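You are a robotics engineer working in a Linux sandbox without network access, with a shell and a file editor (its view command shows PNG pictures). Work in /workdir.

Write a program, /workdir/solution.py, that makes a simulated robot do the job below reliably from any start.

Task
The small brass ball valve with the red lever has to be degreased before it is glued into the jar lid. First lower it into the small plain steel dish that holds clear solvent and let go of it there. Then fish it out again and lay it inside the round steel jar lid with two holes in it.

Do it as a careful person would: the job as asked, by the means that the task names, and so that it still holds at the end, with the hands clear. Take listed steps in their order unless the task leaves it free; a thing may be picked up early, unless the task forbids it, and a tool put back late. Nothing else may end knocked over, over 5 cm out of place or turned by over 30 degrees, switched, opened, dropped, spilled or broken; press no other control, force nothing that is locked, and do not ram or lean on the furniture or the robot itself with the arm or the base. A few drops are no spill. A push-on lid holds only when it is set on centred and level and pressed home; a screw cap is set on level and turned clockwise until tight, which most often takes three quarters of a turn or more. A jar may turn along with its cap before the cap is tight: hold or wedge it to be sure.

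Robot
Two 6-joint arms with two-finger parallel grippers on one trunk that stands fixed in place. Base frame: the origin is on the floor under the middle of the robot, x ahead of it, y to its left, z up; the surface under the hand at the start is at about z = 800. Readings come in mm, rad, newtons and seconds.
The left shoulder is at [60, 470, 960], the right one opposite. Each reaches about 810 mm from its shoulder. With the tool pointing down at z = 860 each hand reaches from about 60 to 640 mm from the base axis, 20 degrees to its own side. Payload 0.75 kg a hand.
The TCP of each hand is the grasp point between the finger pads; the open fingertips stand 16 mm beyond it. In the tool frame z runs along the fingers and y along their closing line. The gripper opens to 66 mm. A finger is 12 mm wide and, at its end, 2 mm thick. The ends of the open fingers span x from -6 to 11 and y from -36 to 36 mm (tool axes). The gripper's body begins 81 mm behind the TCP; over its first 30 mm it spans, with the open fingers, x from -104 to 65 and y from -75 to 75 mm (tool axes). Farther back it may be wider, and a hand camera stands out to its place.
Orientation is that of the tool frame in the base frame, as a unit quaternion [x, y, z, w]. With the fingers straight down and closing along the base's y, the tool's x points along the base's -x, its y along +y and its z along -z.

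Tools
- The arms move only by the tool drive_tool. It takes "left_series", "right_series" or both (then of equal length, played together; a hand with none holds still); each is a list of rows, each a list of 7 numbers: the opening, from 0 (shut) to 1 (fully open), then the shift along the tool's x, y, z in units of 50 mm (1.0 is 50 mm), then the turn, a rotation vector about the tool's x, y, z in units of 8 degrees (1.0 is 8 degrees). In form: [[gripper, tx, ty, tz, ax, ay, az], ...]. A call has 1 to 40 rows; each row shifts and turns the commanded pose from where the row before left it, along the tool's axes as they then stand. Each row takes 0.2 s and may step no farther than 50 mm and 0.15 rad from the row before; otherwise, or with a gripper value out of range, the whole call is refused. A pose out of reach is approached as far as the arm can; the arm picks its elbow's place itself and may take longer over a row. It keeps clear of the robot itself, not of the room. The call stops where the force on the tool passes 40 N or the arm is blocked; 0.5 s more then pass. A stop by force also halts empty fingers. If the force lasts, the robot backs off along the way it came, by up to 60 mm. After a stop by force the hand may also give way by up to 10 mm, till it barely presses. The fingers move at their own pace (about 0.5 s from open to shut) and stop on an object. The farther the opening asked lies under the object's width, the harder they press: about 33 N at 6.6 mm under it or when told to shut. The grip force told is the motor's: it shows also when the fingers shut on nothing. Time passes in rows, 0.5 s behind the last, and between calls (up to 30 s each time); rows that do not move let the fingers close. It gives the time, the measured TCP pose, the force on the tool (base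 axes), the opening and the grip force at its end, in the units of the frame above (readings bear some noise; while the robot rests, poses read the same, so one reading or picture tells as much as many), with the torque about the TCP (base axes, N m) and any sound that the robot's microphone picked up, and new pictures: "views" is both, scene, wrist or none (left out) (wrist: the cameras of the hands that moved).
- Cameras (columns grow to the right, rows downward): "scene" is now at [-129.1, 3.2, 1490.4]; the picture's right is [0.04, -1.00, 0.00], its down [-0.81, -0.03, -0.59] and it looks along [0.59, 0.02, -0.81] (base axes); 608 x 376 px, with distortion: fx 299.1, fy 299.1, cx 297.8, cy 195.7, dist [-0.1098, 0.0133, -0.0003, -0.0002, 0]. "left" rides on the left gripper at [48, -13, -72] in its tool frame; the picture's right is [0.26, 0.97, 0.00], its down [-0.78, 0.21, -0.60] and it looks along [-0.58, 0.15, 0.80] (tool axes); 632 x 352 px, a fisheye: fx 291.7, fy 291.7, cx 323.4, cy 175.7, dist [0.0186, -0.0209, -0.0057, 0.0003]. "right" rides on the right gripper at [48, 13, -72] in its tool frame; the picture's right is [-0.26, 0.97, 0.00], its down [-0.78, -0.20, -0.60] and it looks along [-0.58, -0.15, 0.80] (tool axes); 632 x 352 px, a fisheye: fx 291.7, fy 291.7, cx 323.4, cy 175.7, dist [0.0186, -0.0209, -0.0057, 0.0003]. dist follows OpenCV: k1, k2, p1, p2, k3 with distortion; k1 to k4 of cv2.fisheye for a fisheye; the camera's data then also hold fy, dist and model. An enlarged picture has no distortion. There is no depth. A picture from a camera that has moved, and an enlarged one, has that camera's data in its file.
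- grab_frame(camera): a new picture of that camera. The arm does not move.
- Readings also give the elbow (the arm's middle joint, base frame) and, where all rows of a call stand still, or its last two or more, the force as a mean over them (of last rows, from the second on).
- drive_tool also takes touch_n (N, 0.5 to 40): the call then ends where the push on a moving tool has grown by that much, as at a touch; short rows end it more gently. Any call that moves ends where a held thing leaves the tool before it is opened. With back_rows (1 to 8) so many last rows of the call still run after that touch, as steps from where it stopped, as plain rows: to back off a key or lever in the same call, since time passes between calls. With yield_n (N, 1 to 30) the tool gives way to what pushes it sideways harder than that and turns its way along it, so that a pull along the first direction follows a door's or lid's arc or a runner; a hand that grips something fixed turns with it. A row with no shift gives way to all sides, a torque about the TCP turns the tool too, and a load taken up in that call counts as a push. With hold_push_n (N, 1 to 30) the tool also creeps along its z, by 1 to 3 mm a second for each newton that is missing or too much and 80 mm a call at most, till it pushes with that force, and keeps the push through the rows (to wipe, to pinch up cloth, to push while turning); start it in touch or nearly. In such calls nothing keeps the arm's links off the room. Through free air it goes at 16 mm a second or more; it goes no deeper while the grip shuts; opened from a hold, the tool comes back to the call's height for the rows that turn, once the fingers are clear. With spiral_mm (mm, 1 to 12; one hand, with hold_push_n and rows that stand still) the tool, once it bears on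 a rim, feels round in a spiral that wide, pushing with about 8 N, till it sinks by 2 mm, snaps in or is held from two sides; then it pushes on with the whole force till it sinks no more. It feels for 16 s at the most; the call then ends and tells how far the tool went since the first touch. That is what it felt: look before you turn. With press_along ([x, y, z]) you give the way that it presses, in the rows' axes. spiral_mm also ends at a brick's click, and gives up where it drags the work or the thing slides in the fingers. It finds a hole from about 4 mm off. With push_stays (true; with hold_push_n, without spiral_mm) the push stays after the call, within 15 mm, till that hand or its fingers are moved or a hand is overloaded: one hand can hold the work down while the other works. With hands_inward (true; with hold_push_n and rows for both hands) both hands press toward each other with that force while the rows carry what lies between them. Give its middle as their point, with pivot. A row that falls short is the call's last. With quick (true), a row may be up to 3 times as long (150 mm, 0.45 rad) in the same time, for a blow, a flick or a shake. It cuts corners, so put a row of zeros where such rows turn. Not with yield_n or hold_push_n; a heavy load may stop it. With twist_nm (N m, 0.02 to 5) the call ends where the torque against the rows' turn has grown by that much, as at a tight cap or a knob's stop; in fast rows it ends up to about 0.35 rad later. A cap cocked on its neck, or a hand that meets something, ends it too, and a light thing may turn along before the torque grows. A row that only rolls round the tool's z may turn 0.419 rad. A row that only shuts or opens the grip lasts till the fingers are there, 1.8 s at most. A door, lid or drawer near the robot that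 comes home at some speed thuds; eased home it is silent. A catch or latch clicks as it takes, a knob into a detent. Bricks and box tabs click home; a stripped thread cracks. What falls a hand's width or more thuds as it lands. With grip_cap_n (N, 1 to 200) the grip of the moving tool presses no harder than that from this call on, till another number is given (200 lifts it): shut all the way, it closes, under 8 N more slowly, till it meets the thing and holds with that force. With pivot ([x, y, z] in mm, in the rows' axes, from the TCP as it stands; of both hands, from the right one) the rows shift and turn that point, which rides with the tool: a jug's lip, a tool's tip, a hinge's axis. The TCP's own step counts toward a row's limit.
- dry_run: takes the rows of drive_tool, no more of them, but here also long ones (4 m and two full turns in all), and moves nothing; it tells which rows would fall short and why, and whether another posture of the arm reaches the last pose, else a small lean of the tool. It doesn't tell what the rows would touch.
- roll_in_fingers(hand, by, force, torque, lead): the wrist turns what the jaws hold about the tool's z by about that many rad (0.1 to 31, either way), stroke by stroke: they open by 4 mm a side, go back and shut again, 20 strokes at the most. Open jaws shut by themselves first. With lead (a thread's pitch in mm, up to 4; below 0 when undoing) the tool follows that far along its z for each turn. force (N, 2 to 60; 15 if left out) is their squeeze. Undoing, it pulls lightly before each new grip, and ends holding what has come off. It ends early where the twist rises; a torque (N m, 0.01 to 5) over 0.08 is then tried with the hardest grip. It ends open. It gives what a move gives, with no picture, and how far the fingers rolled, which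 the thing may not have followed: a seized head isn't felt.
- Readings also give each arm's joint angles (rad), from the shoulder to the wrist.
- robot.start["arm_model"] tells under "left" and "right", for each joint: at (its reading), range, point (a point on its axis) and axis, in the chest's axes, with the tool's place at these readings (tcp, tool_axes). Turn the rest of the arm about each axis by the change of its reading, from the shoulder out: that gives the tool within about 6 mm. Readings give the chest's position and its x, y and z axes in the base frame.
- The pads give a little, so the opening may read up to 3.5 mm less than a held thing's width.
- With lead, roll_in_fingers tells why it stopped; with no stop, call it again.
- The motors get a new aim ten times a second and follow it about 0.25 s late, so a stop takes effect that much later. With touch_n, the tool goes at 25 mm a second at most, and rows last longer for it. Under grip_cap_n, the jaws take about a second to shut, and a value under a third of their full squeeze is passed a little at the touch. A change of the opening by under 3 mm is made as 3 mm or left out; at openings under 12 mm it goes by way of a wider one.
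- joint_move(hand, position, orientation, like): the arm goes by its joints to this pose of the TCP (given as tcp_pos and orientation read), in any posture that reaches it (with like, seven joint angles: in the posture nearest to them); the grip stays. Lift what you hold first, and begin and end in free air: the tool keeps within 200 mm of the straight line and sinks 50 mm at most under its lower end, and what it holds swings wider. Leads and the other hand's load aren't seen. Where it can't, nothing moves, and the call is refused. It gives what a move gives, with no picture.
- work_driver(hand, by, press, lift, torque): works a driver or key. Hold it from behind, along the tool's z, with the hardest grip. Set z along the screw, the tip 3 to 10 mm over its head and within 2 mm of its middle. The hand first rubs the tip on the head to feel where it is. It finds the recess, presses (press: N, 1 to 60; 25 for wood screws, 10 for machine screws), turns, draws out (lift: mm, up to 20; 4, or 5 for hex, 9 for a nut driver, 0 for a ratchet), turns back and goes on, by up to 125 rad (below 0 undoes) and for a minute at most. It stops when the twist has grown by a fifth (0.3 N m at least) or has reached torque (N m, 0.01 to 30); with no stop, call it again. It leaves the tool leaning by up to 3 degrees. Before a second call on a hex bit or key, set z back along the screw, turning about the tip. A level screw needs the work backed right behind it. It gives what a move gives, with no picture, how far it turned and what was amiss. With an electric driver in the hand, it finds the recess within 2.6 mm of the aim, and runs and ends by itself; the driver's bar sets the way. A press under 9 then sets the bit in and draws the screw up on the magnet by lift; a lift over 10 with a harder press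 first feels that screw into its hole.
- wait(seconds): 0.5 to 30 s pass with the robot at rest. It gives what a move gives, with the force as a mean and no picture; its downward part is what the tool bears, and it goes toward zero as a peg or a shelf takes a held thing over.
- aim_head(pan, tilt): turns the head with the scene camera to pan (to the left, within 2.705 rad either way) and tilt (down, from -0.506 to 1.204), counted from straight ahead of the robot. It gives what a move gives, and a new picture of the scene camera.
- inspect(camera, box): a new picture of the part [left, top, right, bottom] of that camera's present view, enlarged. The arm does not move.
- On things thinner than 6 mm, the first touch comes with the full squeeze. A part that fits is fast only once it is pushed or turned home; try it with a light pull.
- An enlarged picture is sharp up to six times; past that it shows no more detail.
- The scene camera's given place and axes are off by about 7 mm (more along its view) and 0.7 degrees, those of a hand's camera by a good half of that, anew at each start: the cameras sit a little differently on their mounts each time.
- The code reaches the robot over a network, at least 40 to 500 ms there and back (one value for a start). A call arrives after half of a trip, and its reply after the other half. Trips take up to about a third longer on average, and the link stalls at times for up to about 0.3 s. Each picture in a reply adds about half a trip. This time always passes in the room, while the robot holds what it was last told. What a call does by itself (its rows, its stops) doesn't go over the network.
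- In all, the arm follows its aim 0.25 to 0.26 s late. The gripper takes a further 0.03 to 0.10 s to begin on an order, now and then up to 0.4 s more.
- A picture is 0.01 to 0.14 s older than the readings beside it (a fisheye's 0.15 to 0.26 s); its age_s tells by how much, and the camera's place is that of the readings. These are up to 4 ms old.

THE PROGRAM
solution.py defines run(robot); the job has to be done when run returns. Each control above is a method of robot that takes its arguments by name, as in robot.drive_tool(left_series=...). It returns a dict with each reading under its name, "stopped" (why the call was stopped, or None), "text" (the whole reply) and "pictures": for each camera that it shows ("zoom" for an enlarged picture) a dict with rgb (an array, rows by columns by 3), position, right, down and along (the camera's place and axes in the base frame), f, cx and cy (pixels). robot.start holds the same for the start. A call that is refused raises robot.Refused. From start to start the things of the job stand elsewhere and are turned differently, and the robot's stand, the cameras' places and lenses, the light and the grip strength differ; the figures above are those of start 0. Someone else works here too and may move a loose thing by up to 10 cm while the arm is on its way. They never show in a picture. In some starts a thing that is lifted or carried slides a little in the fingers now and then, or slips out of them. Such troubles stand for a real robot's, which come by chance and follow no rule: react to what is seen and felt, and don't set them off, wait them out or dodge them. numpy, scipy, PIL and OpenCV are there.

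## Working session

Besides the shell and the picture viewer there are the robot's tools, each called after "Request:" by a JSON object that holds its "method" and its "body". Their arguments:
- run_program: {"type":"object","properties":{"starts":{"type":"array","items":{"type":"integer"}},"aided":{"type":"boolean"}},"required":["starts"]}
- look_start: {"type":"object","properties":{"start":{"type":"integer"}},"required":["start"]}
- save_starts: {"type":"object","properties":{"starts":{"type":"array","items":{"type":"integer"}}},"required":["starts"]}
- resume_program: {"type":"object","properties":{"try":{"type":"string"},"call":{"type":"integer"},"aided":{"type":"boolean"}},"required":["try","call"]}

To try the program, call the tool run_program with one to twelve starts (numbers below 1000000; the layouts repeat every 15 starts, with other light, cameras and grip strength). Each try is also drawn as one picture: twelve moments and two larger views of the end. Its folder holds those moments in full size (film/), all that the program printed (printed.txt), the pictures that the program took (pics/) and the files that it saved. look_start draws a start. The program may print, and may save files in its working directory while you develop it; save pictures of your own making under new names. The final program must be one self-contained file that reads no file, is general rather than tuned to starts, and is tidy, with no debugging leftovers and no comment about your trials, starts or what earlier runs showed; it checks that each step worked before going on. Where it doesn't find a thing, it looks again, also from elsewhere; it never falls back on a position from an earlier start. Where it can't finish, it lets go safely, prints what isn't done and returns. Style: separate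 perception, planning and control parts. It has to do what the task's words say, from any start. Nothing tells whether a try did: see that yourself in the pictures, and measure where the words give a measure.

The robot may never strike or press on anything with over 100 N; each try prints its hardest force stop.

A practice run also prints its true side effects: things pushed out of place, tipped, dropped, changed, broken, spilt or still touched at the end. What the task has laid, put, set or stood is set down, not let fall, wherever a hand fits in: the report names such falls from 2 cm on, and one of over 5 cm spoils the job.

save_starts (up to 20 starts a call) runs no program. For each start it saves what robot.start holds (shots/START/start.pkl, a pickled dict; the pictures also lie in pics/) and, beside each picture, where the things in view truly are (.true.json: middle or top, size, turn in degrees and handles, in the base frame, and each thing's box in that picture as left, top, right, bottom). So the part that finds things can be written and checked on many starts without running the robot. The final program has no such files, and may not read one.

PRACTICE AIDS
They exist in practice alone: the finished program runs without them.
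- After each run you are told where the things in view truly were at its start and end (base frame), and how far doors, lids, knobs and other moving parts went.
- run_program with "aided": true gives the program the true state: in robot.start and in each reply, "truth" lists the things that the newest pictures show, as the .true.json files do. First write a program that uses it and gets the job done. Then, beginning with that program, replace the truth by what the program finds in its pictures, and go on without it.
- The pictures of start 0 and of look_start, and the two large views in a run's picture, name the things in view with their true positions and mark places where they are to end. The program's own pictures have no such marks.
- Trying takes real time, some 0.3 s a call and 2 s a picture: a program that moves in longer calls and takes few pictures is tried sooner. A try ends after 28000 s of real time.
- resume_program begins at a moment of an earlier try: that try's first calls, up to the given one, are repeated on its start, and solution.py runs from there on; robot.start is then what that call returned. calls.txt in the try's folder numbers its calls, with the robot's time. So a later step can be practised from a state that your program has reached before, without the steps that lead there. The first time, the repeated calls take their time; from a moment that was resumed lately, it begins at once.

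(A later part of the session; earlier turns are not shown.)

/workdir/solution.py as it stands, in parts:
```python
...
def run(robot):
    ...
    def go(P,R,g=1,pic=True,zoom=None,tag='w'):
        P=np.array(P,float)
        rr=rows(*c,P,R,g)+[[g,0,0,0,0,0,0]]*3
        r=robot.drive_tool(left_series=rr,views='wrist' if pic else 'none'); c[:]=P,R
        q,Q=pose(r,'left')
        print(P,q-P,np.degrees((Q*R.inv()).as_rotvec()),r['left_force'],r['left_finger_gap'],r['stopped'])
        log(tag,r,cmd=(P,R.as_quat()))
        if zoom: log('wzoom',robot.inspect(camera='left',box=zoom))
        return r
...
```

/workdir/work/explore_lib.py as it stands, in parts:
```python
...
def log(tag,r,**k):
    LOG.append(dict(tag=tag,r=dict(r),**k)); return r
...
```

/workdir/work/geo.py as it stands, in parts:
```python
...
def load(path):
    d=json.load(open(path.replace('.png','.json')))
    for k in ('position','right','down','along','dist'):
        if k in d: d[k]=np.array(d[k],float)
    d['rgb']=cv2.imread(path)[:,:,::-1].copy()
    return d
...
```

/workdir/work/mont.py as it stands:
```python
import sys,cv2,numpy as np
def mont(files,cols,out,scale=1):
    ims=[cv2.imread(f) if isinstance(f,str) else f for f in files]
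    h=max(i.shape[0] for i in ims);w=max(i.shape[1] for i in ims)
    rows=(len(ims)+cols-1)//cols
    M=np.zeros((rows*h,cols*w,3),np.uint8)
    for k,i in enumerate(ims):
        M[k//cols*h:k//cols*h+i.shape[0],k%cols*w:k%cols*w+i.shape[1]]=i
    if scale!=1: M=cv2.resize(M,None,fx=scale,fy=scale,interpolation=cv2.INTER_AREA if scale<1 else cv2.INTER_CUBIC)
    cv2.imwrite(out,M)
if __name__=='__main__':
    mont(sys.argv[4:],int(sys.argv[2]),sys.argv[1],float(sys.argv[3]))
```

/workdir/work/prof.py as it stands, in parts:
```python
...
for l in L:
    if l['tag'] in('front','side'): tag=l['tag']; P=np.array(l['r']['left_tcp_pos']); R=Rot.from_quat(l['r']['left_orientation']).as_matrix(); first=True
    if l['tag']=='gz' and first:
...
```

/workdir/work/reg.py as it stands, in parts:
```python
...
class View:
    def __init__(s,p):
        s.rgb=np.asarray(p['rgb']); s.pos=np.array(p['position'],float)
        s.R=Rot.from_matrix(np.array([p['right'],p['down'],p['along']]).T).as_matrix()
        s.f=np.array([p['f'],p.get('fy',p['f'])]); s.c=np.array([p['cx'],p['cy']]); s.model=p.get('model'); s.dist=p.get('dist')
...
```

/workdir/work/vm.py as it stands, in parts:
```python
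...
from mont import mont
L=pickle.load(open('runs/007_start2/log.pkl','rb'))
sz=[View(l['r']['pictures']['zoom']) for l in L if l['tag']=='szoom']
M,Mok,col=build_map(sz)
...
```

View /workdir/work/m1.png

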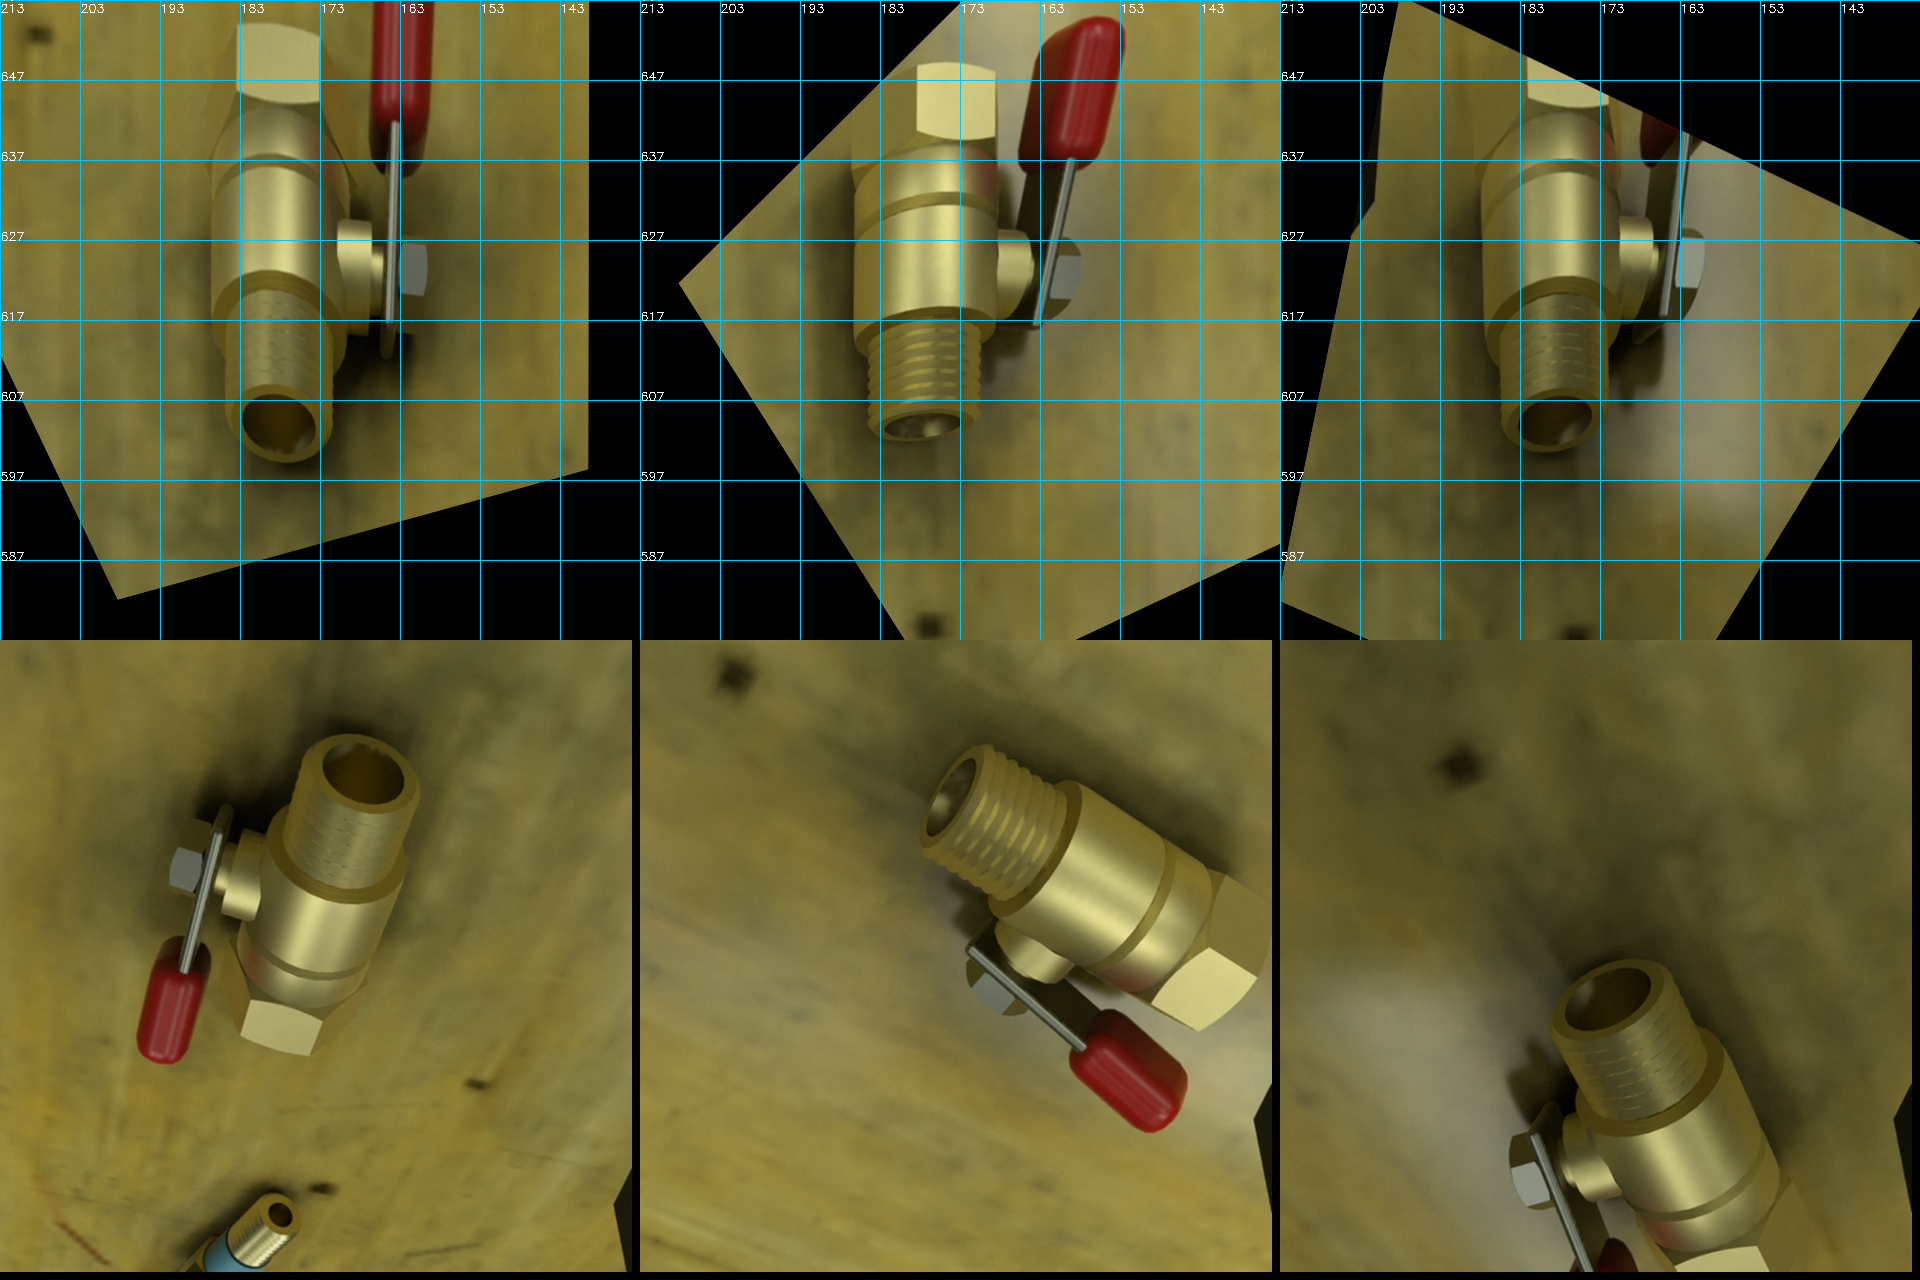

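```bash
cd /workdir && mkdir -p src && cat > src/a_head.py <<'E'
"""Degrease the brass ball valve in the solvent dish, then lay it in the jar lid.

The scene camera yields a top view of the bench, in which the dish, the lid and
the valve are found. The hand camera's pictures are matched to that top view,
which tells where the fingers truly are, whatever the joints read. Each thing is
looked at again just before the hand goes down to it.

Lengths are in mm and angles in rad. "Bench frame" is the frame of the top view.
"""
import itertools
from dataclasses import dataclass, replace

import cv2
import numpy as np
from scipy.optimize import least_squares
from scipy.spatial.transform import Rotation

BENCH_Z = 800.0
WORK_X = (150, 870)
WORK_Y = (-520, 520)
UP = np.array([0.0, 0.0, 1.0])

FULL_GAP = 66.0
TIP_Z = 16.0                # the fingertips stand this far beyond the TCP
TIP_HALF_WIDTH = 5.3
# Cross-sections of a finger: z, x from, x to, and y from, y to beyond half the gap.
FINGER_SECTIONS = ((16, -5.3, 5.3, 0, 2), (-28, -21, 15, 4, 21),
                   (-44, -28, 26, 5, 26), (-56, -30, 26, 6, 27))

VALVE_RADIUS = 8.5
VALVE_ENDS = (-17.7, 22.0)  # along the bore, from the stem
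STEM_LENGTH = 18.2          # from the bore's axis to the top of the nut
RIM_HEIGHT = 31.0           # of the dish and the lid
FLOOR_THICKNESS = 1.0


class Trouble(Exception):
    """A step cannot be finished."""


# ------------------------------------------------------------------ geometry

def turn(rotvec):
    return Rotation.from_rotvec(rotvec).as_matrix()


def rotvec(matrix):
    return Rotation.from_matrix(matrix).as_rotvec()


def heading(angle):
    return np.array([np.cos(angle), np.sin(angle), 0.0])


def wrap(angle):
    return (angle + np.pi) % (2 * np.pi) - np.pi


def flat_distance(a, b):
    return np.linalg.norm((np.asarray(a) - b)[..., :2], axis=-1)


@dataclass(frozen=True)
class Pose:
    """A place, and the axes of a frame as the columns of a matrix."""
    pos: np.ndarray
    axes: np.ndarray

    def apply(self, points):
        return np.asarray(points) @ self.axes.T + self.pos

    def then(self, local):
        return Pose(self.apply(local.pos), self.axes @ local.axes)

    def inverse(self):
        return Pose(-self.pos @ self.axes, self.axes.T)

    def shifted(self, by):
        return Pose(self.pos + by, self.axes)


def finger_blocks(gap):
    """Both fingers as convex blocks of 2 x 4 corners in the tool frame."""
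    blocks = []
    for side in (-1, 1):
        rings = [[(x, side * (gap / 2 + y), z) for x, y in ((x0, y0), (x1, y0), (x1, y1), (x0, y1))]
                 for z, x0, x1, y0, y1 in FINGER_SECTIONS]
        blocks += [np.array(pair, float) for pair in zip(rings, rings[1:])]
    return blocks


@dataclass(frozen=True)
class Vessel:
    """The dish or the lid; its centre lies on the bench."""
    centre: np.ndarray
    radius: float

    def holds(self, point, margin=0.0):
        return flat_distance(point, self.centre) < self.radius - margin


@dataclass(frozen=True)
class Valve:
    """The lying valve. Its centre is where the stem meets the bore, yaw points to
    the hexagon end, and at roll 0 the stem lies level and points to the right."""
    centre: np.ndarray
    yaw: float
    roll: float
    score: float = 0.0

    @property
    def pose(self):
        return Pose(self.centre, turn(UP * self.yaw) @ turn([self.roll, 0, 0]))


E
cat > src/b_perc.py <<'E'
# ---------------------------------------------------------------- perception

@dataclass(frozen=True)
class View:
    """A picture with its camera; free marks the pixels that no finger covers."""
    rgb: np.ndarray
    free: np.ndarray
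    pose: Pose
    focal: np.ndarray
    middle: np.ndarray
    model: str = None
    dist: np.ndarray = None

    @staticmethod
    def of(picture):
        axes = np.array([picture["right"], picture["down"], picture["along"]], float).T
        rgb = np.ascontiguousarray(picture["rgb"], np.uint8)
        return View(rgb, np.ones(rgb.shape[:2], np.uint8),
                    Pose(np.array(picture["position"], float), turn(rotvec(axes))),
                    np.array([picture["f"], picture.get("fy", picture["f"])], float),
                    np.array([picture["cx"], picture["cy"]], float),
                    picture.get("model"), picture.get("dist"))

    def project(self, points):
        x, y, z = np.moveaxis(self.pose.inverse().apply(points), -1, 0)
        k = self.dist
        if self.model == "fisheye":
            r = np.hypot(x, y) + 1e-9
            t = np.minimum(np.arctan2(r, z), 1.4)
            gain = t * np.polyval([k[3], k[2], k[1], k[0], 1], t * t) / r
        else:
            gain = 1 / np.maximum(z, 1e-3)
            if self.model == "radial":
                gain *= np.polyval([k[4], k[1], k[0], 1], np.minimum((x * x + y * y) * gain ** 2, 2.5))
        return np.stack([x * gain, y * gain], -1) * self.focal + self.middle

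    def rays(self, pixels):
        flat = (np.asarray(pixels, float).reshape(-1, 1, 2) - self.middle) / self.focal
        if self.model == "fisheye":
            flat = cv2.fisheye.undistortPoints(flat, np.eye(3), np.array(self.dist, float))
        elif self.model == "radial":
            flat = cv2.undistortPoints(flat, np.eye(3), np.array(self.dist, float))
        rays = np.c_[flat.reshape(-1, 2), np.ones(len(flat))] @ self.pose.axes.T
        return rays / np.linalg.norm(rays, axis=1, keepdims=True)

    def sample(self, points):
        """The colours at a 2-D array of points, and which of these are in sight."""
        pixels = self.project(points).astype(np.float32)
        return (cv2.remap(self.rgb, pixels, None, cv2.INTER_LINEAR, borderMode=cv2.BORDER_REPLICATE),
                cv2.remap(self.free, pixels, None, cv2.INTER_NEAREST) > 0)

    def without_fingers(self, tool, gap):
        """The same view with the fingers and the lens's dark corners masked."""
        free = self.free.copy()
        for near, far in finger_blocks(gap):
            corners = np.vstack([near, far])
            outline = np.concatenate([np.linspace(a, b, 5) for a, b in itertools.combinations(corners, 2)])
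            cv2.fillConvexPoly(free, cv2.convexHull(self.project(tool.apply(outline)).astype(np.int32)), 0)
        if self.model == "fisheye":
            rows, cols = np.indices(free.shape)
            free[np.hypot(cols - self.middle[0], rows - self.middle[1]) > 1.06 * self.focal[0]] = 0
        return replace(self, free=cv2.erode(free, np.ones((7, 7), np.uint8)))


def hit_level(origin, rays, z):
    return origin + rays * ((z - origin[2]) / np.minimum(rays[:, 2], -1e-3))[:, None]


def level_grid(xs, ys, z):
    return np.stack(np.broadcast_arrays(xs[:, None], ys[None, :], z), -1).astype(np.float32)


def masked_blur(image, mask, sigma):
    weight = mask.astype(np.float32) if image.ndim == 2 else mask.astype(np.float32)[..., None]
    total = np.maximum(cv2.GaussianBlur(weight, (0, 0), sigma), 1e-3).reshape(weight.shape)
    return cv2.GaussianBlur(image * weight, (0, 0), sigma) / total


def peak(scores):
    """The highest score's (row, column) to a fraction of a cell, and that score."""
    i, j = np.unravel_index(scores.argmax(), scores.shape)
    place = np.array([i, j], float)
    for axis, (line, k) in enumerate(((scores[:, j], i), (scores[i], j))):
        if 0 < k < len(line) - 1:
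            place[axis] += 0.5 * (line[k - 1] - line[k + 1]) / (line[k - 1] - 2 * line[k] + line[k + 1] - 1e-9)
    return place, float(scores[i, j])


def yellowness(rgb):
    """Near 0 on steel, whether bright or dark, and well above it on the bench."""
    colour = cv2.GaussianBlur(rgb.astype(np.float32), (0, 0), 0.8)
    warm = colour[..., :2].mean(-1)
    return (warm - colour[..., 2]) / (warm + 25)


def redness(rgb):
    r, g, b = np.moveaxis(rgb.astype(np.float32), -1, 0)
    return (r - g - 0.6 * np.abs(g - b)) / (r + 30)


def grain(rgb, seen):
    """The bench's fine pattern, free of shading, and where bare bench is seen."""
    bare = seen & (yellowness(rgb) > 0.12) & (redness(rgb) < 0.1) & (rgb[..., 1] > 40)
    bare = cv2.erode(bare.astype(np.uint8), np.ones((5, 5), np.uint8)) > 0
    light = np.log(rgb[..., :2].astype(np.float32).mean(-1) + 10)
    fine = (masked_blur(light, bare, 1.0) - masked_blur(light, bare, 5.0)) * bare
    return np.clip(fine / (np.sqrt(masked_blur(fine * fine, bare, 8.0)) + 0.006), -2.5, 2.5), bare


class BenchMap:
    """A top view of the bench's grain at 1 mm a pixel, to locate a camera by."""
    PATCH = 18
    LEAST_MATCHES = 25

    def __init__(self, views):
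        self.views = views
        self.grid = level_grid(np.arange(*WORK_X), np.arange(*WORK_Y), BENCH_Z)
        layers = [grain(*view.sample(self.grid)) for view in views]
        count = sum(bare.astype(np.float32) for _, bare in layers)
        self.pattern = sum(fine for fine, _ in layers) / np.maximum(count, 1)
        self.known = count > 0

    def _matches(self, view, reach):
        """Rays of the view, in its own axes, and the map's points that they show."""
        rgb, seen = view.sample(self.grid)
        offset = self.grid - view.pose.pos.astype(np.float32)
        sharp = (offset ** 2).sum(-1) / np.abs(offset[..., 2]) < 2.2 * view.focal[0]
        fine, bare = grain(rgb, seen & sharp)
        half, wide = self.PATCH, self.PATCH + reach
        usable = (cv2.blur(bare.astype(np.float32), (2 * half + 1,) * 2) > 0.8) & self.known
        pairs = []
        for i, j in np.argwhere(usable[wide:-wide:12, wide:-wide:12]) * 12 + wide:
            place, score = peak(cv2.matchTemplate(
                self.pattern[i - wide:i + wide + 1, j - wide:j + wide + 1],
                fine[i - half:i + half + 1, j - half:j + half + 1], cv2.TM_CCOEFF_NORMED))
            if score > 0.3 and np.abs(place - reach).max() < reach:
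                pairs.append([self.grid[i, j], self.grid[i, j] + [*(place - reach), 0]])
        if len(pairs) < self.LEAST_MATCHES:
            return None
        expected, shown = np.swapaxes(np.array(pairs, float), 0, 1)
        _, agree = cv2.findHomography(expected[:, :2], shown[:, :2], cv2.RANSAC,
                                      1.5 + reach / 40, maxIters=5000)
        if agree is None or agree.sum() < max(self.LEAST_MATCHES, 0.2 * len(pairs)):
            return None
        agree = agree.ravel() > 0
        return view.pose.inverse().apply(expected[agree]), shown[agree]

    def _fit(self, view, rays, shown, free_tilt):
        """The view's pose and, if freed, the scene camera's tilt that fit the matches."""
        eye = self.views[0].pose.pos

        def unpack(x):
            tilt = turn([*x[6:] / 700, 0]) if free_tilt else np.eye(3)
            return Pose(view.pose.pos + x[:3], turn(x[3:6] / 200) @ view.pose.axes), tilt

        def misfit(x):
            pose, tilt = unpack(x)
            apart = (hit_level(pose.pos, rays @ pose.axes.T, BENCH_Z)
                     - hit_level(eye, (shown - eye) @ tilt.T, BENCH_Z))
            return np.r_[apart[:, :2].ravel(), 0.02 * x[6:]]

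        return unpack(least_squares(misfit, np.zeros(8 if free_tilt else 6), loss="soft_l1", f_scale=0.5).x)

    def locate(self, view, reaches=(20, 5)):
        """The view with its camera's true pose in the bench frame, or None."""
        for reach in reaches:
            matches = self._matches(view, reach)
            if matches is None:
                return None
            view = replace(view, pose=self._fit(view, *matches, False)[0])
        return view

    def scene_tilt(self, located):
        """The turn of the scene camera that makes the map agree best with a located view."""
        matches = self._matches(located, 4)
        return np.eye(3) if matches is None else self._fit(located, *matches, True)[1]


def camera_mount(view, tool, gap):
    """Where the hand camera truly sits in the tool frame, from the two fingertips
    in an enlarged picture of the bare bench; None if they are not plain to see."""
    mount = tool.inverse().then(view.pose)
    view = replace(view, pose=mount)
    grey = cv2.GaussianBlur(view.rgb[..., :2].mean(-1).astype(np.float32), (0, 0), 0.7)
    corners, rays = [], []
    for side in (-1, 1):
        corner = np.array([TIP_HALF_WIDTH, side * gap / 2, TIP_Z])
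        pixel, beyond, aside = view.project(corner + [[0, 0, 0], [0.6, -side, 0.6], [0, 13, 0]])
        rows, cols = np.indices(grey.shape)
        window = np.hypot(cols - pixel[0], rows - pixel[1]) < np.linalg.norm(aside - pixel)
        if not window.any():
            return None
        dark = window & (grey < np.percentile(grey[window], [2, 70]) @ [0.6, 0.4])
        count, labels, stats, _ = cv2.connectedComponentsWithStats(dark.astype(np.uint8))
        if count < 2:
            return None
        finger = np.argwhere(labels == 1 + stats[1:, cv2.CC_STAT_AREA].argmax())[:, ::-1]
        corners.append(corner)
        rays.append(view.rays(finger[np.argsort(finger @ (beyond - pixel))[-3:]].mean(0))[0])
    fit = least_squares(lambda pos: np.cross(np.array(corners) - pos, rays).ravel(), mount.pos)
    if np.abs(fit.fun).max() > 1.5 or np.linalg.norm(fit.x - mount.pos) > 12:
        return None
    return Pose(fit.x, mount.axes)


def yellow_top_view(views, xs, ys, z):
    """The yellowness on a level, merged from the views, and where it is seen."""
    grid = level_grid(xs, ys, z)
    samples = [view.sample(grid) for view in views]
    count = sum(seen.astype(np.float32) for _, seen in samples)
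    return sum(yellowness(rgb) * seen for rgb, seen in samples) / np.maximum(count, 1), count > 0


def fit_rim(views, guess, known_radius):
    """Fits a rim to the edge between steel inside and bench outside.

    Returns the vessel, the share of its rim that is in sight, and the share of
    that part at which the edge is there."""
    angles = np.linspace(0, 2 * np.pi, 120, endpoint=False)
    spokes = np.stack([np.cos(angles), np.sin(angles), 0 * angles], -1)
    steps = np.arange(-9, 9.1, 0.5)
    points = (guess.centre + UP * RIM_HEIGHT + spokes[:, None] * (guess.radius + steps)[None, :, None])
    rise, in_sight = np.zeros((len(angles), len(steps) - 8)), np.zeros(len(angles), bool)
    for view in views:
        rgb, seen = view.sample(points)
        yellow = cv2.blur(yellowness(rgb), (4, 1))
        fresh = seen.all(1) & ~in_sight
        rise[fresh] = (yellow[:, 7:-1] - yellow[:, 2:-6])[fresh]
        in_sight |= fresh
    edge = rise.max(1) > 0.07
    if edge.sum() < 12:
        return guess, in_sight.mean(), 0.0
    rim = (guess.centre + spokes * (guess.radius + steps[4:-4][rise.argmax(1)])[:, None])[edge]

    def misfit(x):
        return flat_distance(rim, [*x[:2], 0]) - (guess.radius if known_radius else x[2])

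    start = [*guess.centre[:2]] if known_radius else [*guess.centre[:2], guess.radius]
    fit = least_squares(misfit, start, loss="cauchy", f_scale=1.0)
    vessel = Vessel(np.array([*fit.x[:2], BENCH_Z]), guess.radius if known_radius else fit.x[2])
    return vessel, in_sight.mean(), (np.abs(fit.fun) < 2.0).sum() / in_sight.sum()


def rim_candidates(views, xs, ys, radii, most):
    """The places on a 2 mm grid where a grey disc of one of the radii stands out most."""
    yellow, seen = yellow_top_view(views, xs, ys, BENCH_Z + RIM_HEIGHT)
    slopes = [cv2.Sobel(yellow, cv2.CV_32F, dx, 1 - dx, scale=0.25) for dx in (0, 1)]
    sure = cv2.erode(seen.astype(np.uint8), np.ones((5, 5), np.uint8))
    slopes = [slope * sure / (np.hypot(*slopes) + 0.06) for slope in slopes]
    scores = []
    for radius in radii:
        span = np.arange(-int(radius / 2) - 4, int(radius / 2) + 5) * 2.0
        spokes = np.meshgrid(span, span, indexing="ij")
        distance = np.hypot(*spokes) + 1e-6
        ring = np.exp(-0.5 * ((distance - radius) / 2) ** 2)
        scores.append(sum(cv2.filter2D(slope, -1, ring / ring.sum() * spoke / distance,
                                       borderType=cv2.BORDER_CONSTANT)
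                          for slope, spoke in zip(slopes, spokes)))
    scores, found = np.array(scores), []
    for _ in range(most):
        k, i, j = np.unravel_index(scores.argmax(), scores.shape)
        found.append(Vessel(np.array([xs[i], ys[j], BENCH_Z]), float(radii[k])))
        scores[:, max(i - 20, 0):i + 21, max(j - 20, 0):j + 21] = -1
    return found


def count_holes(views, vessel):
    """How many round spots of bench show through the vessel's floor."""
    span = np.arange(-0.62 * vessel.radius, 0.62 * vessel.radius, 0.5)
    yellow, seen = yellow_top_view(views, vessel.centre[0] + span, vessel.centre[1] + span, BENCH_Z)
    floor = seen & (np.hypot(span[:, None], span[None, :]) < 0.62 * vessel.radius)
    if not floor.any():
        return 0
    spots = floor & (yellow > np.median(yellow[floor]) + 0.15)
    stats = cv2.connectedComponentsWithStats(spots.astype(np.uint8))[2][1:]
    return sum(14 < width < 44 and 14 < height < 44 and area > 0.55 * width * height
               for _, _, width, height, area in stats)


def find_vessels(views):
    """The dish and the lid, by name, as far as they are seen: the lid has holes,
    and the dish is the smallest of the plain vessels."""
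    xs, ys = np.arange(*WORK_X, 2.0), np.arange(*WORK_Y, 2.0)
    found = {}
    for guess in rim_candidates(views, xs, ys, np.arange(52, 90, 2), 5):
        vessel, in_sight, support = fit_rim(views, guess, False)
        if in_sight < 0.6 or support < 0.55:
            continue
        if count_holes(views, vessel) == 2:
            found.setdefault("lid", vessel)
        elif "dish" not in found or vessel.radius < found["dish"].radius:
            found["dish"] = vessel
    return found


def refind_vessel(views, vessel, reach):
    """The vessel's present place within reach of its last one, or None."""
    span = np.arange(-reach - vessel.radius - 10, reach + vessel.radius + 10, 2.0)
    guesses = rim_candidates(views, vessel.centre[0] + span, vessel.centre[1] + span, [vessel.radius], 3)
    fits = [fit_rim(views, guess, True) for guess in [vessel] + guesses]
    good = [(in_sight * support, found) for found, in_sight, support in fits
            if in_sight > 0.22 and support > 0.65 and flat_distance(found.centre, vessel.centre) < reach]
    return max(good, key=lambda pair: pair[0])[1] if good else None


def prism(start, end, across, radii, sides, material):
    """A convex part: its middle, material, faces and their outward normals."""
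    start, end, across = (np.array(v, float) for v in (start, end, across))
    along = (end - start) / np.linalg.norm(end - start)
    angles = np.linspace(0, 2 * np.pi, sides, endpoint=False) + (np.pi / 4 if sides == 4 else 0)
    ring = (np.outer(np.cos(angles), across) * radii[0]
            + np.outer(np.sin(angles), np.cross(along, across)) * radii[1])
    faces = [start + ring, end + ring]
    faces += [np.array([start + a, start + b, end + b, end + a]) for a, b in zip(ring, np.roll(ring, -1, 0))]
    normals = np.cross(np.roll(ring, -1, 0) - ring, along)
    normals = np.vstack([-along, along, normals / np.linalg.norm(normals, axis=1, keepdims=True)])
    return (start + end) / 2, material, faces, normals


class ValveModel:
    """Draws the valve as a camera would see it, and fits that drawing to a picture."""
    SCALE = 1.6             # pixels a mm
    HALF = 56               # half the drawing's width in pixels
    SLACK = 14              # how far it may be shifted, in pixels
    LEVER = np.array([np.cos(0.42), 0, np.sin(0.42)])
    GRIP = LEVER * 20.2 + [0, -14.2, 0]
    BRASS, STEEL, RED, BORE = (1.0, 0.9, 0.42), (0.75, 0.75, 0.72), (0.85, 0.14, 0.16), (0.3, 0.2, 0.05)

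    def __init__(self):
        x, y, _ = np.eye(3)
        plate = -14.2 * y
        self.parts = [
            prism(VALVE_ENDS[0] * x, -6.2 * x, y, (6.7, 6.7), 14, self.BRASS),
            prism(-6.2 * x, 13 * x, y, (8.4, 8.4), 14, self.BRASS),
            prism(13 * x, VALVE_ENDS[1] * x, y, (9.8, 9.8), 6, self.BRASS),
            prism((VALVE_ENDS[0] - 0.1) * x, VALVE_ENDS[0] * x, y, (4.6, 4.6), 10, self.BORE),
            prism(VALVE_ENDS[1] * x, (VALVE_ENDS[1] + 0.1) * x, y, (5.7, 5.7), 10, self.BORE),
            prism(-7.5 * y, -12.5 * y, x, (4.8, 4.8), 10, self.BRASS),
            prism(plate - 6 * self.LEVER, plate + 12.5 * self.LEVER, y, (0.9, 6.2), 4, self.STEEL),
            prism(-14.8 * y, -STEM_LENGTH * y, x, (4.1, 4.1), 6, self.STEEL),
            prism(plate + 12.5 * self.LEVER, plate + 28 * self.LEVER, y, (3.6, 5.0), 10, self.RED)]
        self.corners = np.vstack([np.vstack(faces[:2]) for _, _, faces, _ in self.parts])

    def resting_rolls(self):
        """The rolls at which neither the lever nor the nut would be under the floor."""
        return [roll for roll in np.radians(np.arange(-180, 180, 30))
                if (self.corners @ turn([roll, 0, 0])[2]).min() > -VALVE_RADIUS - 3]

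    def _draw(self, valve, sight, ground):
        """The valve over its shadow, seen along the third column of sight."""
        size = 2 * self.HALF + 1
        axes = valve.pose.axes

        def pixels(points):
            return ((points @ sight[:, :2] * self.SCALE + self.HALF) * 16).astype(np.int32)

        shade = np.zeros((size, size), np.float32)
        for _, _, faces, _ in self.parts[:3] + self.parts[5:8]:
            foot = np.vstack(faces[:2]) @ axes.T * [1, 1, 0] - UP * VALVE_RADIUS
            cv2.fillConvexPoly(shade, cv2.convexHull(pixels(foot)), 0.7, shift=4)
        image = ((1 - cv2.GaussianBlur(shade, (0, 0), 3 * self.SCALE))[..., None] * ground).astype(np.uint8)
        for _, material, faces, normals in sorted(self.parts, key=lambda p: -(axes @ p[0]) @ sight[:, 2]):
            normals = normals @ axes.T
            facing = normals @ sight[:, 2]
            mirrored = sight[2, 2] - 2 * facing * normals[:, 2]
            if material == self.RED:
                light = 120 + 60 * normals[:, 2]
            else:
                light = 75 + 130 * np.clip(mirrored, 0, 1) ** 2
            for k in np.flatnonzero(facing < 0):
                cv2.fillConvexPoly(image, pixels(faces[k] @ axes.T), [c * light[k] for c in material],
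                                   cv2.LINE_AA, shift=4)
        return image

    def _features(self, rgb, seen):
        light = np.log(rgb.astype(np.float32).mean(-1) + 20)
        layers = np.dstack([light, 1.2 * np.maximum(redness(rgb), 0), 1.2 * yellowness(rgb)])
        return (masked_blur(layers, seen, 1.0) - masked_blur(layers, seen, 6.0)) * seen[..., None]

    def _best(self, view, anchor, local_anchor, turns, slack):
        """The best of the turns (yaw, roll), each with the valve's local_anchor near anchor."""
        along = (anchor - view.pose.pos) / np.linalg.norm(anchor - view.pose.pos)
        right = np.cross(along, UP + [1e-3, 0, 0])
        right /= np.linalg.norm(right)
        sight = np.array([right, np.cross(along, right), along]).T
        half = self.HALF + slack + int(np.linalg.norm(local_anchor) * self.SCALE) + 2
        span = np.arange(-half, half + 1) / self.SCALE
        rgb, seen = view.sample(anchor + span[None, :, None] * right + span[:, None, None] * sight[:, 1])
        if not seen.any():
            return None
        ground = np.median(rgb[seen], 0)
        ground = ground * np.clip(ground.mean(), 0, 190 if yellowness(ground[None, None]) < 0.2 else 105) / ground.mean()
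        shown, fits = self._features(rgb, seen), []
        for yaw, roll in turns:
            valve = Valve(anchor, yaw, roll)
            drawing = self._draw(valve, sight, ground)
            drawn = self._features(drawing, np.ones(drawing.shape[:2], bool))
            left, top = np.rint(-valve.pose.axes @ local_anchor @ sight[:, :2] * self.SCALE
                                + half - self.HALF - slack).astype(int)
            size = len(drawn) + 2 * slack
            window = shown[top:top + size, left:left + size]
            place, match = peak(cv2.matchTemplate(window, drawn, cv2.TM_CCORR))
            i, j = np.rint(place).astype(int)
            part = window[i:i + len(drawn), j:j + len(drawn)]
            near = cv2.GaussianBlur((drawn ** 2).sum(-1), (0, 0), 2.0) > 0.004
            score = match / np.sqrt((drawn ** 2).sum() * (part[near] ** 2).sum() + 1e-9)
            offset = (place[::-1] + [left, top] + self.HALF - half) / self.SCALE
            fits.append(replace(valve, centre=anchor + sight[:, :2] @ offset, score=score))
        return max(fits, key=lambda fit: fit.score)

    def fit(self, view, grip_ray, floor_z):
        """The valve that best explains a red spot seen along grip_ray."""
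        eye, z = view.pose.pos, floor_z + VALVE_RADIUS
        turns = itertools.product(np.radians(np.arange(0, 360, 15)), self.resting_rolls())
        valve = self._best(view, hit_level(eye, grip_ray[None], z + 8)[0], self.GRIP, turns, 8)
        for step in (0.14, 0.07, 0.03):
            if valve is None:
                return None
            centre = hit_level(eye, (valve.centre - eye)[None], z)[0]
            turns = [(wrap(valve.yaw + step * i), wrap(valve.roll + 1.5 * step * j))
                     for i in (-1, 0, 1) for j in (-1, 0, 1)]
            valve = self._best(view, centre, np.zeros(3), turns, 4)
        return valve and replace(valve, centre=hit_level(eye, (valve.centre - eye)[None], z)[0])


def red_spots(view):
    """The rays to all red spots over the work area that have the size of the lever's grip."""
    red = (redness(cv2.GaussianBlur(view.rgb, (0, 0), 0.7)) > 0.17) & (view.free > 0)
    count, labels, stats, middles = cv2.connectedComponentsWithStats(red.astype(np.uint8))
    rays = []
    for k in range(1, count):
        ray = view.rays(middles[k])
        place = hit_level(view.pose.pos, ray, BENCH_Z + 2 * VALVE_RADIUS)[0]
        pixel = np.linalg.norm(place - view.pose.pos) / view.focal[0]
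        if (WORK_X[0] < place[0] < WORK_X[1] and WORK_Y[0] < place[1] < WORK_Y[1]
                and 20 < stats[k, cv2.CC_STAT_AREA] * pixel ** 2 < 330 and stats[k, 2:4].max() * pixel < 28):
            rays.append(ray[0])
    return rays


def find_valve(views, vessels, model):
    """The best fitting valve in the views, or None."""
    fits = []
    for view in views:
        for ray in red_spots(view):
            place = hit_level(view.pose.pos, ray[None], BENCH_Z + 2 * VALVE_RADIUS)[0]
            raised = any(vessel.holds(place) for vessel in vessels)
            fits.append(model.fit(view, ray, BENCH_Z + raised * FLOOR_THICKNESS))
    fits = [fit for fit in fits if fit is not None and fit.score > 0.45]
    return max(fits, key=lambda fit: fit.score, default=None)


E
cat src/a_head.py src/b_perc.py > work/perc.py
cat > work/t1.py <<'E'
import sys,pickle,time; sys.path.insert(0,'work')
from perc import *
from mont import mont
np.set_printoptions(precision=1,suppress=True,linewidth=200)
def toolof(r): return Pose(np.array(r['left_tcp_pos']),Rotation.from_quat(r['left_orientation']).as_matrix())
vm=ValveModel(); print(np.degrees(vm.resting_rolls()))
def overlay(view,v,vm,s=110):
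    c=view.project(v.centre); k=np.linalg.norm(view.project(v.centre+view.pose.axes[:,0]*40)-c)
    Z=300/(2*k); M=np.array([[Z,0,150-Z*c[0]],[0,Z,150-Z*c[1]]]); im=cv2.warpAffine(view.rgb,M,(300,300),flags=cv2.INTER_CUBIC)
    for _,m,faces,_ in vm.parts:
        p=view.project(v.pose.apply(np.vstack(faces[:2])))*Z+M[:,2]
        cv2.polylines(im,[cv2.convexHull((p*16).astype(np.int32))],True,(0,255,255),1,cv2.LINE_AA,4)
    cv2.putText(im,'%.2f'%v.score,(3,15),0,.5,(255,255,255)); return im[...,::-1]
if __name__=='__main__':
  outs=[]
  for run in sys.argv[1:]:
    L=pickle.load(open(run+'/log.pkl','rb'))
    sz=[View.of(l['r']['pictures']['zoom']) for l in L if l['tag']=='szoom']
    t=time.time(); bm=BenchMap(sz); print('map %.1f'%(time.time()-t))
    first=True
    for l in L:
        if l['tag']=='w' and l['r'].get('pictures'):
            r=l['r']; tool=toolof(r); v=View.of(r['pictures']['left']).without_fingers(tool,r['left_finger_gap'])
            t=time.time(); w=bm.locate(v,(40,10,4)); t=time.time()-t
            if first:
                first=False; T=bm.scene_tilt(w); print('tilt',np.degrees(rotvec(T))*10)
                sz=[replace(s,pose=Pose(s.pose.pos,T@s.pose.axes)) for s in sz]; bm=BenchMap(sz); w=bm.locate(v,(40,10,4)); print('tilt',np.degrees(rotvec(bm.scene_tilt(w)))*10)
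                ves=find_vessels(sz); print(ves)
                val=find_valve(sz[:1],[],vm); print('scene valve',val); outs.append(overlay(sz[0],val,vm))
            C=w.pose.then(v.pose.inverse())
            t2=time.time(); val=find_valve([w],[],vm); t2=time.time()-t2
            print(l['cmd'][0],'dtcp',C.apply(tool.pos)-tool.pos,'tilt',np.degrees(rotvec(bm.scene_tilt(w)))[:2]*10,'%.1fs %.1fs'%(t,t2),val and (val.centre,round(np.degrees(val.yaw)),round(np.degrees(val.roll)),round(float(val.score),2)),[(k,x and x.centre[:2]) for k in ves for x in [refind_vessel([w],ves[k],120)] if x])
            if val: outs.append(overlay(w,val,vm))
        if l['tag']=='wzoom':
            m=camera_mount(View.of(l['r']['pictures']['zoom']),tool,r['left_finger_gap']); print('     mount',r['left_finger_gap'],m and m.pos)
  mont(outs,6,'work/m1.png')
E
python3 work/t1.py runs/006_start0 runs/006_start1 runs/007_start2
```

```text
[-150. -120.  -90.  -60.  -30.    0.]
map 0.5
tilt [-7.4 -1.5  0. ]
tilt [-0.   0.3  0. ]
{'dish': Vessel(centre=array([454.7, 299.2, 800. ]), radius=np.float64(64.96141525022055)), 'lid': Vessel(centre=array([328.3,   1.8, 800. ]), radius=np.float64(75.19638346699936))}
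scene valve Valve(centre=array([665.8, 122.3, 808.5]), yaw=np.float64(0.029999999999999805), roll=np.float64(0.10499999999999998), score=np.float32(0.639183))
[480. 160. 950.] dtcp [-2.2 -1.9 -7.4] tilt [-0.   0.3] 0.7s 0.9s (array([664.7, 122.4, 808.5]), 0, 0, 0.57) [('dish', array([454.5, 299.6]))]
     mount 65.9 [ 44.2 -11.2 -67.8]
[560. 120. 900.] dtcp [-2.3 -1.9 -4.8] tilt [-0.2 -0.2] 0.6s 0.9s (array([664.9, 122.3, 808.5]), 2, 3, 0.62) []
     mount 65.9 [ 44.3 -11.3 -67.8]
[590. 110. 900.] dtcp [-2.4 -3.3 -2.3] tilt [0.2 0. ] 0.6s 1.7s (array([664.8, 122.1, 808.5]), 0, 0, 0.63) []
     mount 65.9 [ 44.1 -11.1 -67.9]
[600. 110. 860.] dtcp [-2.9 -3.5 -1.7] tilt [ 0.4 -0.2] 0.5s 1.7s (array([665. , 122.7, 808.5]), 2, 6, 0.62) []
     mount 65.9 [ 44.4 -11.2 -67.8]
[600. 110. 860.] dtcp [-2.7 -3.5 -1.6] tilt [0.1 0.6] 0.5s 2.6s (array([665. , 122.4, 808.5]), 2, 3, 0.59) []
     mount 33.0 [ 43.9 -11.1 -67.5]
[600. 110. 860.] dtcp [-2.7 -3.4 -1.8] tilt [0.1 0.4] 0.5s 0.0s None []
     mount 0.0 None
[500. 160. 930.] dtcp [-2.1 -2.6 -5.7] tilt [-1.1  1.4] 0.6s 0.9s (array([664.7, 122.4, 808.5]), 2, 3, 0.59) [('dish', array([454.5, 300.2]))]
[340. 250. 900.] dtcp [-0.9 -3.6 -6.6] tilt [0.2 0.1] 0.6s 1.8s (array([662.8, 123.1, 808.5]), 0, 0, 0.53) [('dish', array([455. , 299.2]))]
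     mount 65.9 None
[340. 250. 880.] dtcp [-0.3 -7.9 -3. ] tilt [-0.4  0.8] 0.6s 1.9s (array([663.5, 122.7, 808.5]), 2, 3, 0.47) [('dish', array([458.1, 299.8])), ('lid', array([303.6,  47.1]))]
     mount 65.9 [ 44.3 -11.2 -67.8]
[300.   0. 900.] dtcp [ 2.4 -5.9 -6.2] tilt [ 1.8 -0.8] 0.6s 0.9s (array([767.1, 180. , 808.5]), 105, -36, 0.48) [('lid', array([326.7,   1.7]))]
     mount 65.9 None
map 0.5
tilt [-0.7 -4.4  0. ]
tilt [-0.  -0.3  0. ]
{'dish': Vessel(centre=array([368.1,  98.3, 800. ]), radius=np.float64(64.98330405484104)), 'lid': Vessel(centre=array([ 298.4, -152.6,  800. ]), radius=np.float64(75.2611110017404))}
scene valve Valve(centre=array([615.9,  65.7, 808.5]), yaw=np.float64(-0.029999999999999805), roll=np.float64(0.0), score=np.float32(0.61262596))
[480. 160. 950.] dtcp [-1.1 -7.6 -8.2] tilt [-0.  -0.3] 0.9s 0.0s None []
     mount 66.0 [ 40.2 -12.9 -66.4]
[560. 120. 900.] dtcp [-0.6 -6.9 -6.1] tilt [-1.   1.1] 0.7s 0.9s None []
     mount 66.0 [ 40.2 -13.1 -66.5]
[590. 110. 900.] dtcp [-0.  -6.1 -4.7] tilt [-1.  -0.3] 0.6s 1.0s (array([615.6,  66.5, 808.5]), 2, 15, 0.55) []
     mount 66.0 [ 40.1 -13.  -66.4]
[600. 110. 860.] dtcp [ 0.1 -6.  -4.1] tilt [-0.8 -0.8] 0.6s 0.9s (array([615.2,  66.4, 808.5]), 2, 3, 0.48) []
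     mount 66.0 [ 40.2 -13.  -66.6]
[600. 110. 860.] dtcp [ 0.1 -6.1 -4.2] tilt [-1.2 -0.2] 0.6s 0.9s None []
     mount 33.0 [ 40.  -13.  -66.2]
[600. 110. 860.] dtcp [-0.  -6.1 -4.3] tilt [-1.  -0.1] 0.6s 0.9s (array([615. ,  66.4, 808.5]), 2, 3, 0.57) []
     mount 0.0 None
[500. 160. 930.] dtcp [-0.5 -7.3 -7.2] tilt [-0.3  0. ] 0.8s 0.9s None []
[340. 250. 900.] dtcp [ 0.3 -8.7 -7.5] tilt [0.3 0.2] 0.7s 0.0s None []
     mount 65.8 [ 40.1 -13.2 -66.3]
[340. 250. 880.] dtcp [ 2.7 -7.2 -5. ] tilt [-1.3 -0.5] 0.6s 1.8s None [('dish', array([370.1,  98.3]))]
     mount 65.8 [ 40.2 -13.  -66.3]
[300.   0. 900.] dtcp [  0.7 -10.3  -7. ] tilt [9.5 1.5] 0.5s 0.0s None [('dish', array([368.5,  98.5])), ('lid', array([ 312. , -158.7]))]
     mount 65.8 None
map 0.5
tilt [-6.2  1.4  0. ]
tilt [ 0.1 -0.   0. ]
{'dish': Vessel(centre=array([399.7, 218. , 800. ]), radius=np.float64(66.09683163674481)), 'lid': Vessel(centre=array([309.5, -48.3, 800. ]), radius=np.float64(76.37380608499875))}
scene valve Valve(centre=array([615.8, 169.5, 808.5]), yaw=np.float64(0.0), roll=np.float64(0.10499999999999998), score=np.float32(0.6593142))
[480. 170. 920.] dtcp [-10.8  -3.2   0.1] tilt [ 0.1 -0. ] 0.7s 0.9s (array([614.9, 169.1, 808.5]), 0, 0, 0.64) [('dish', array([398.8, 218.5]))]
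     mount 65.5 [ 47.5 -11.  -73.3]
[600. 170. 870.] dtcp [-12.4  -5.8   2. ] tilt [ 0.3 -0.7] 0.6s 1.0s (array([614.9, 169. , 808.5]), 0, 0, 0.63) []
     mount 65.5 None
[600. 170. 860.] dtcp [-7.  -3.6  0.8] tilt [ 2.5 -0.5] 0.6s 0.9s (array([615.3, 170.3, 808.5]), 0, 9, 0.55) []
     mount 65.5 None
[590. 170. 870.] dtcp [-8.8 -3.   0.7] tilt [1.7 0.5] 0.6s 1.9s (array([615.1, 169.9, 808.5]), 2, 9, 0.56) []
     mount 65.5 None
```

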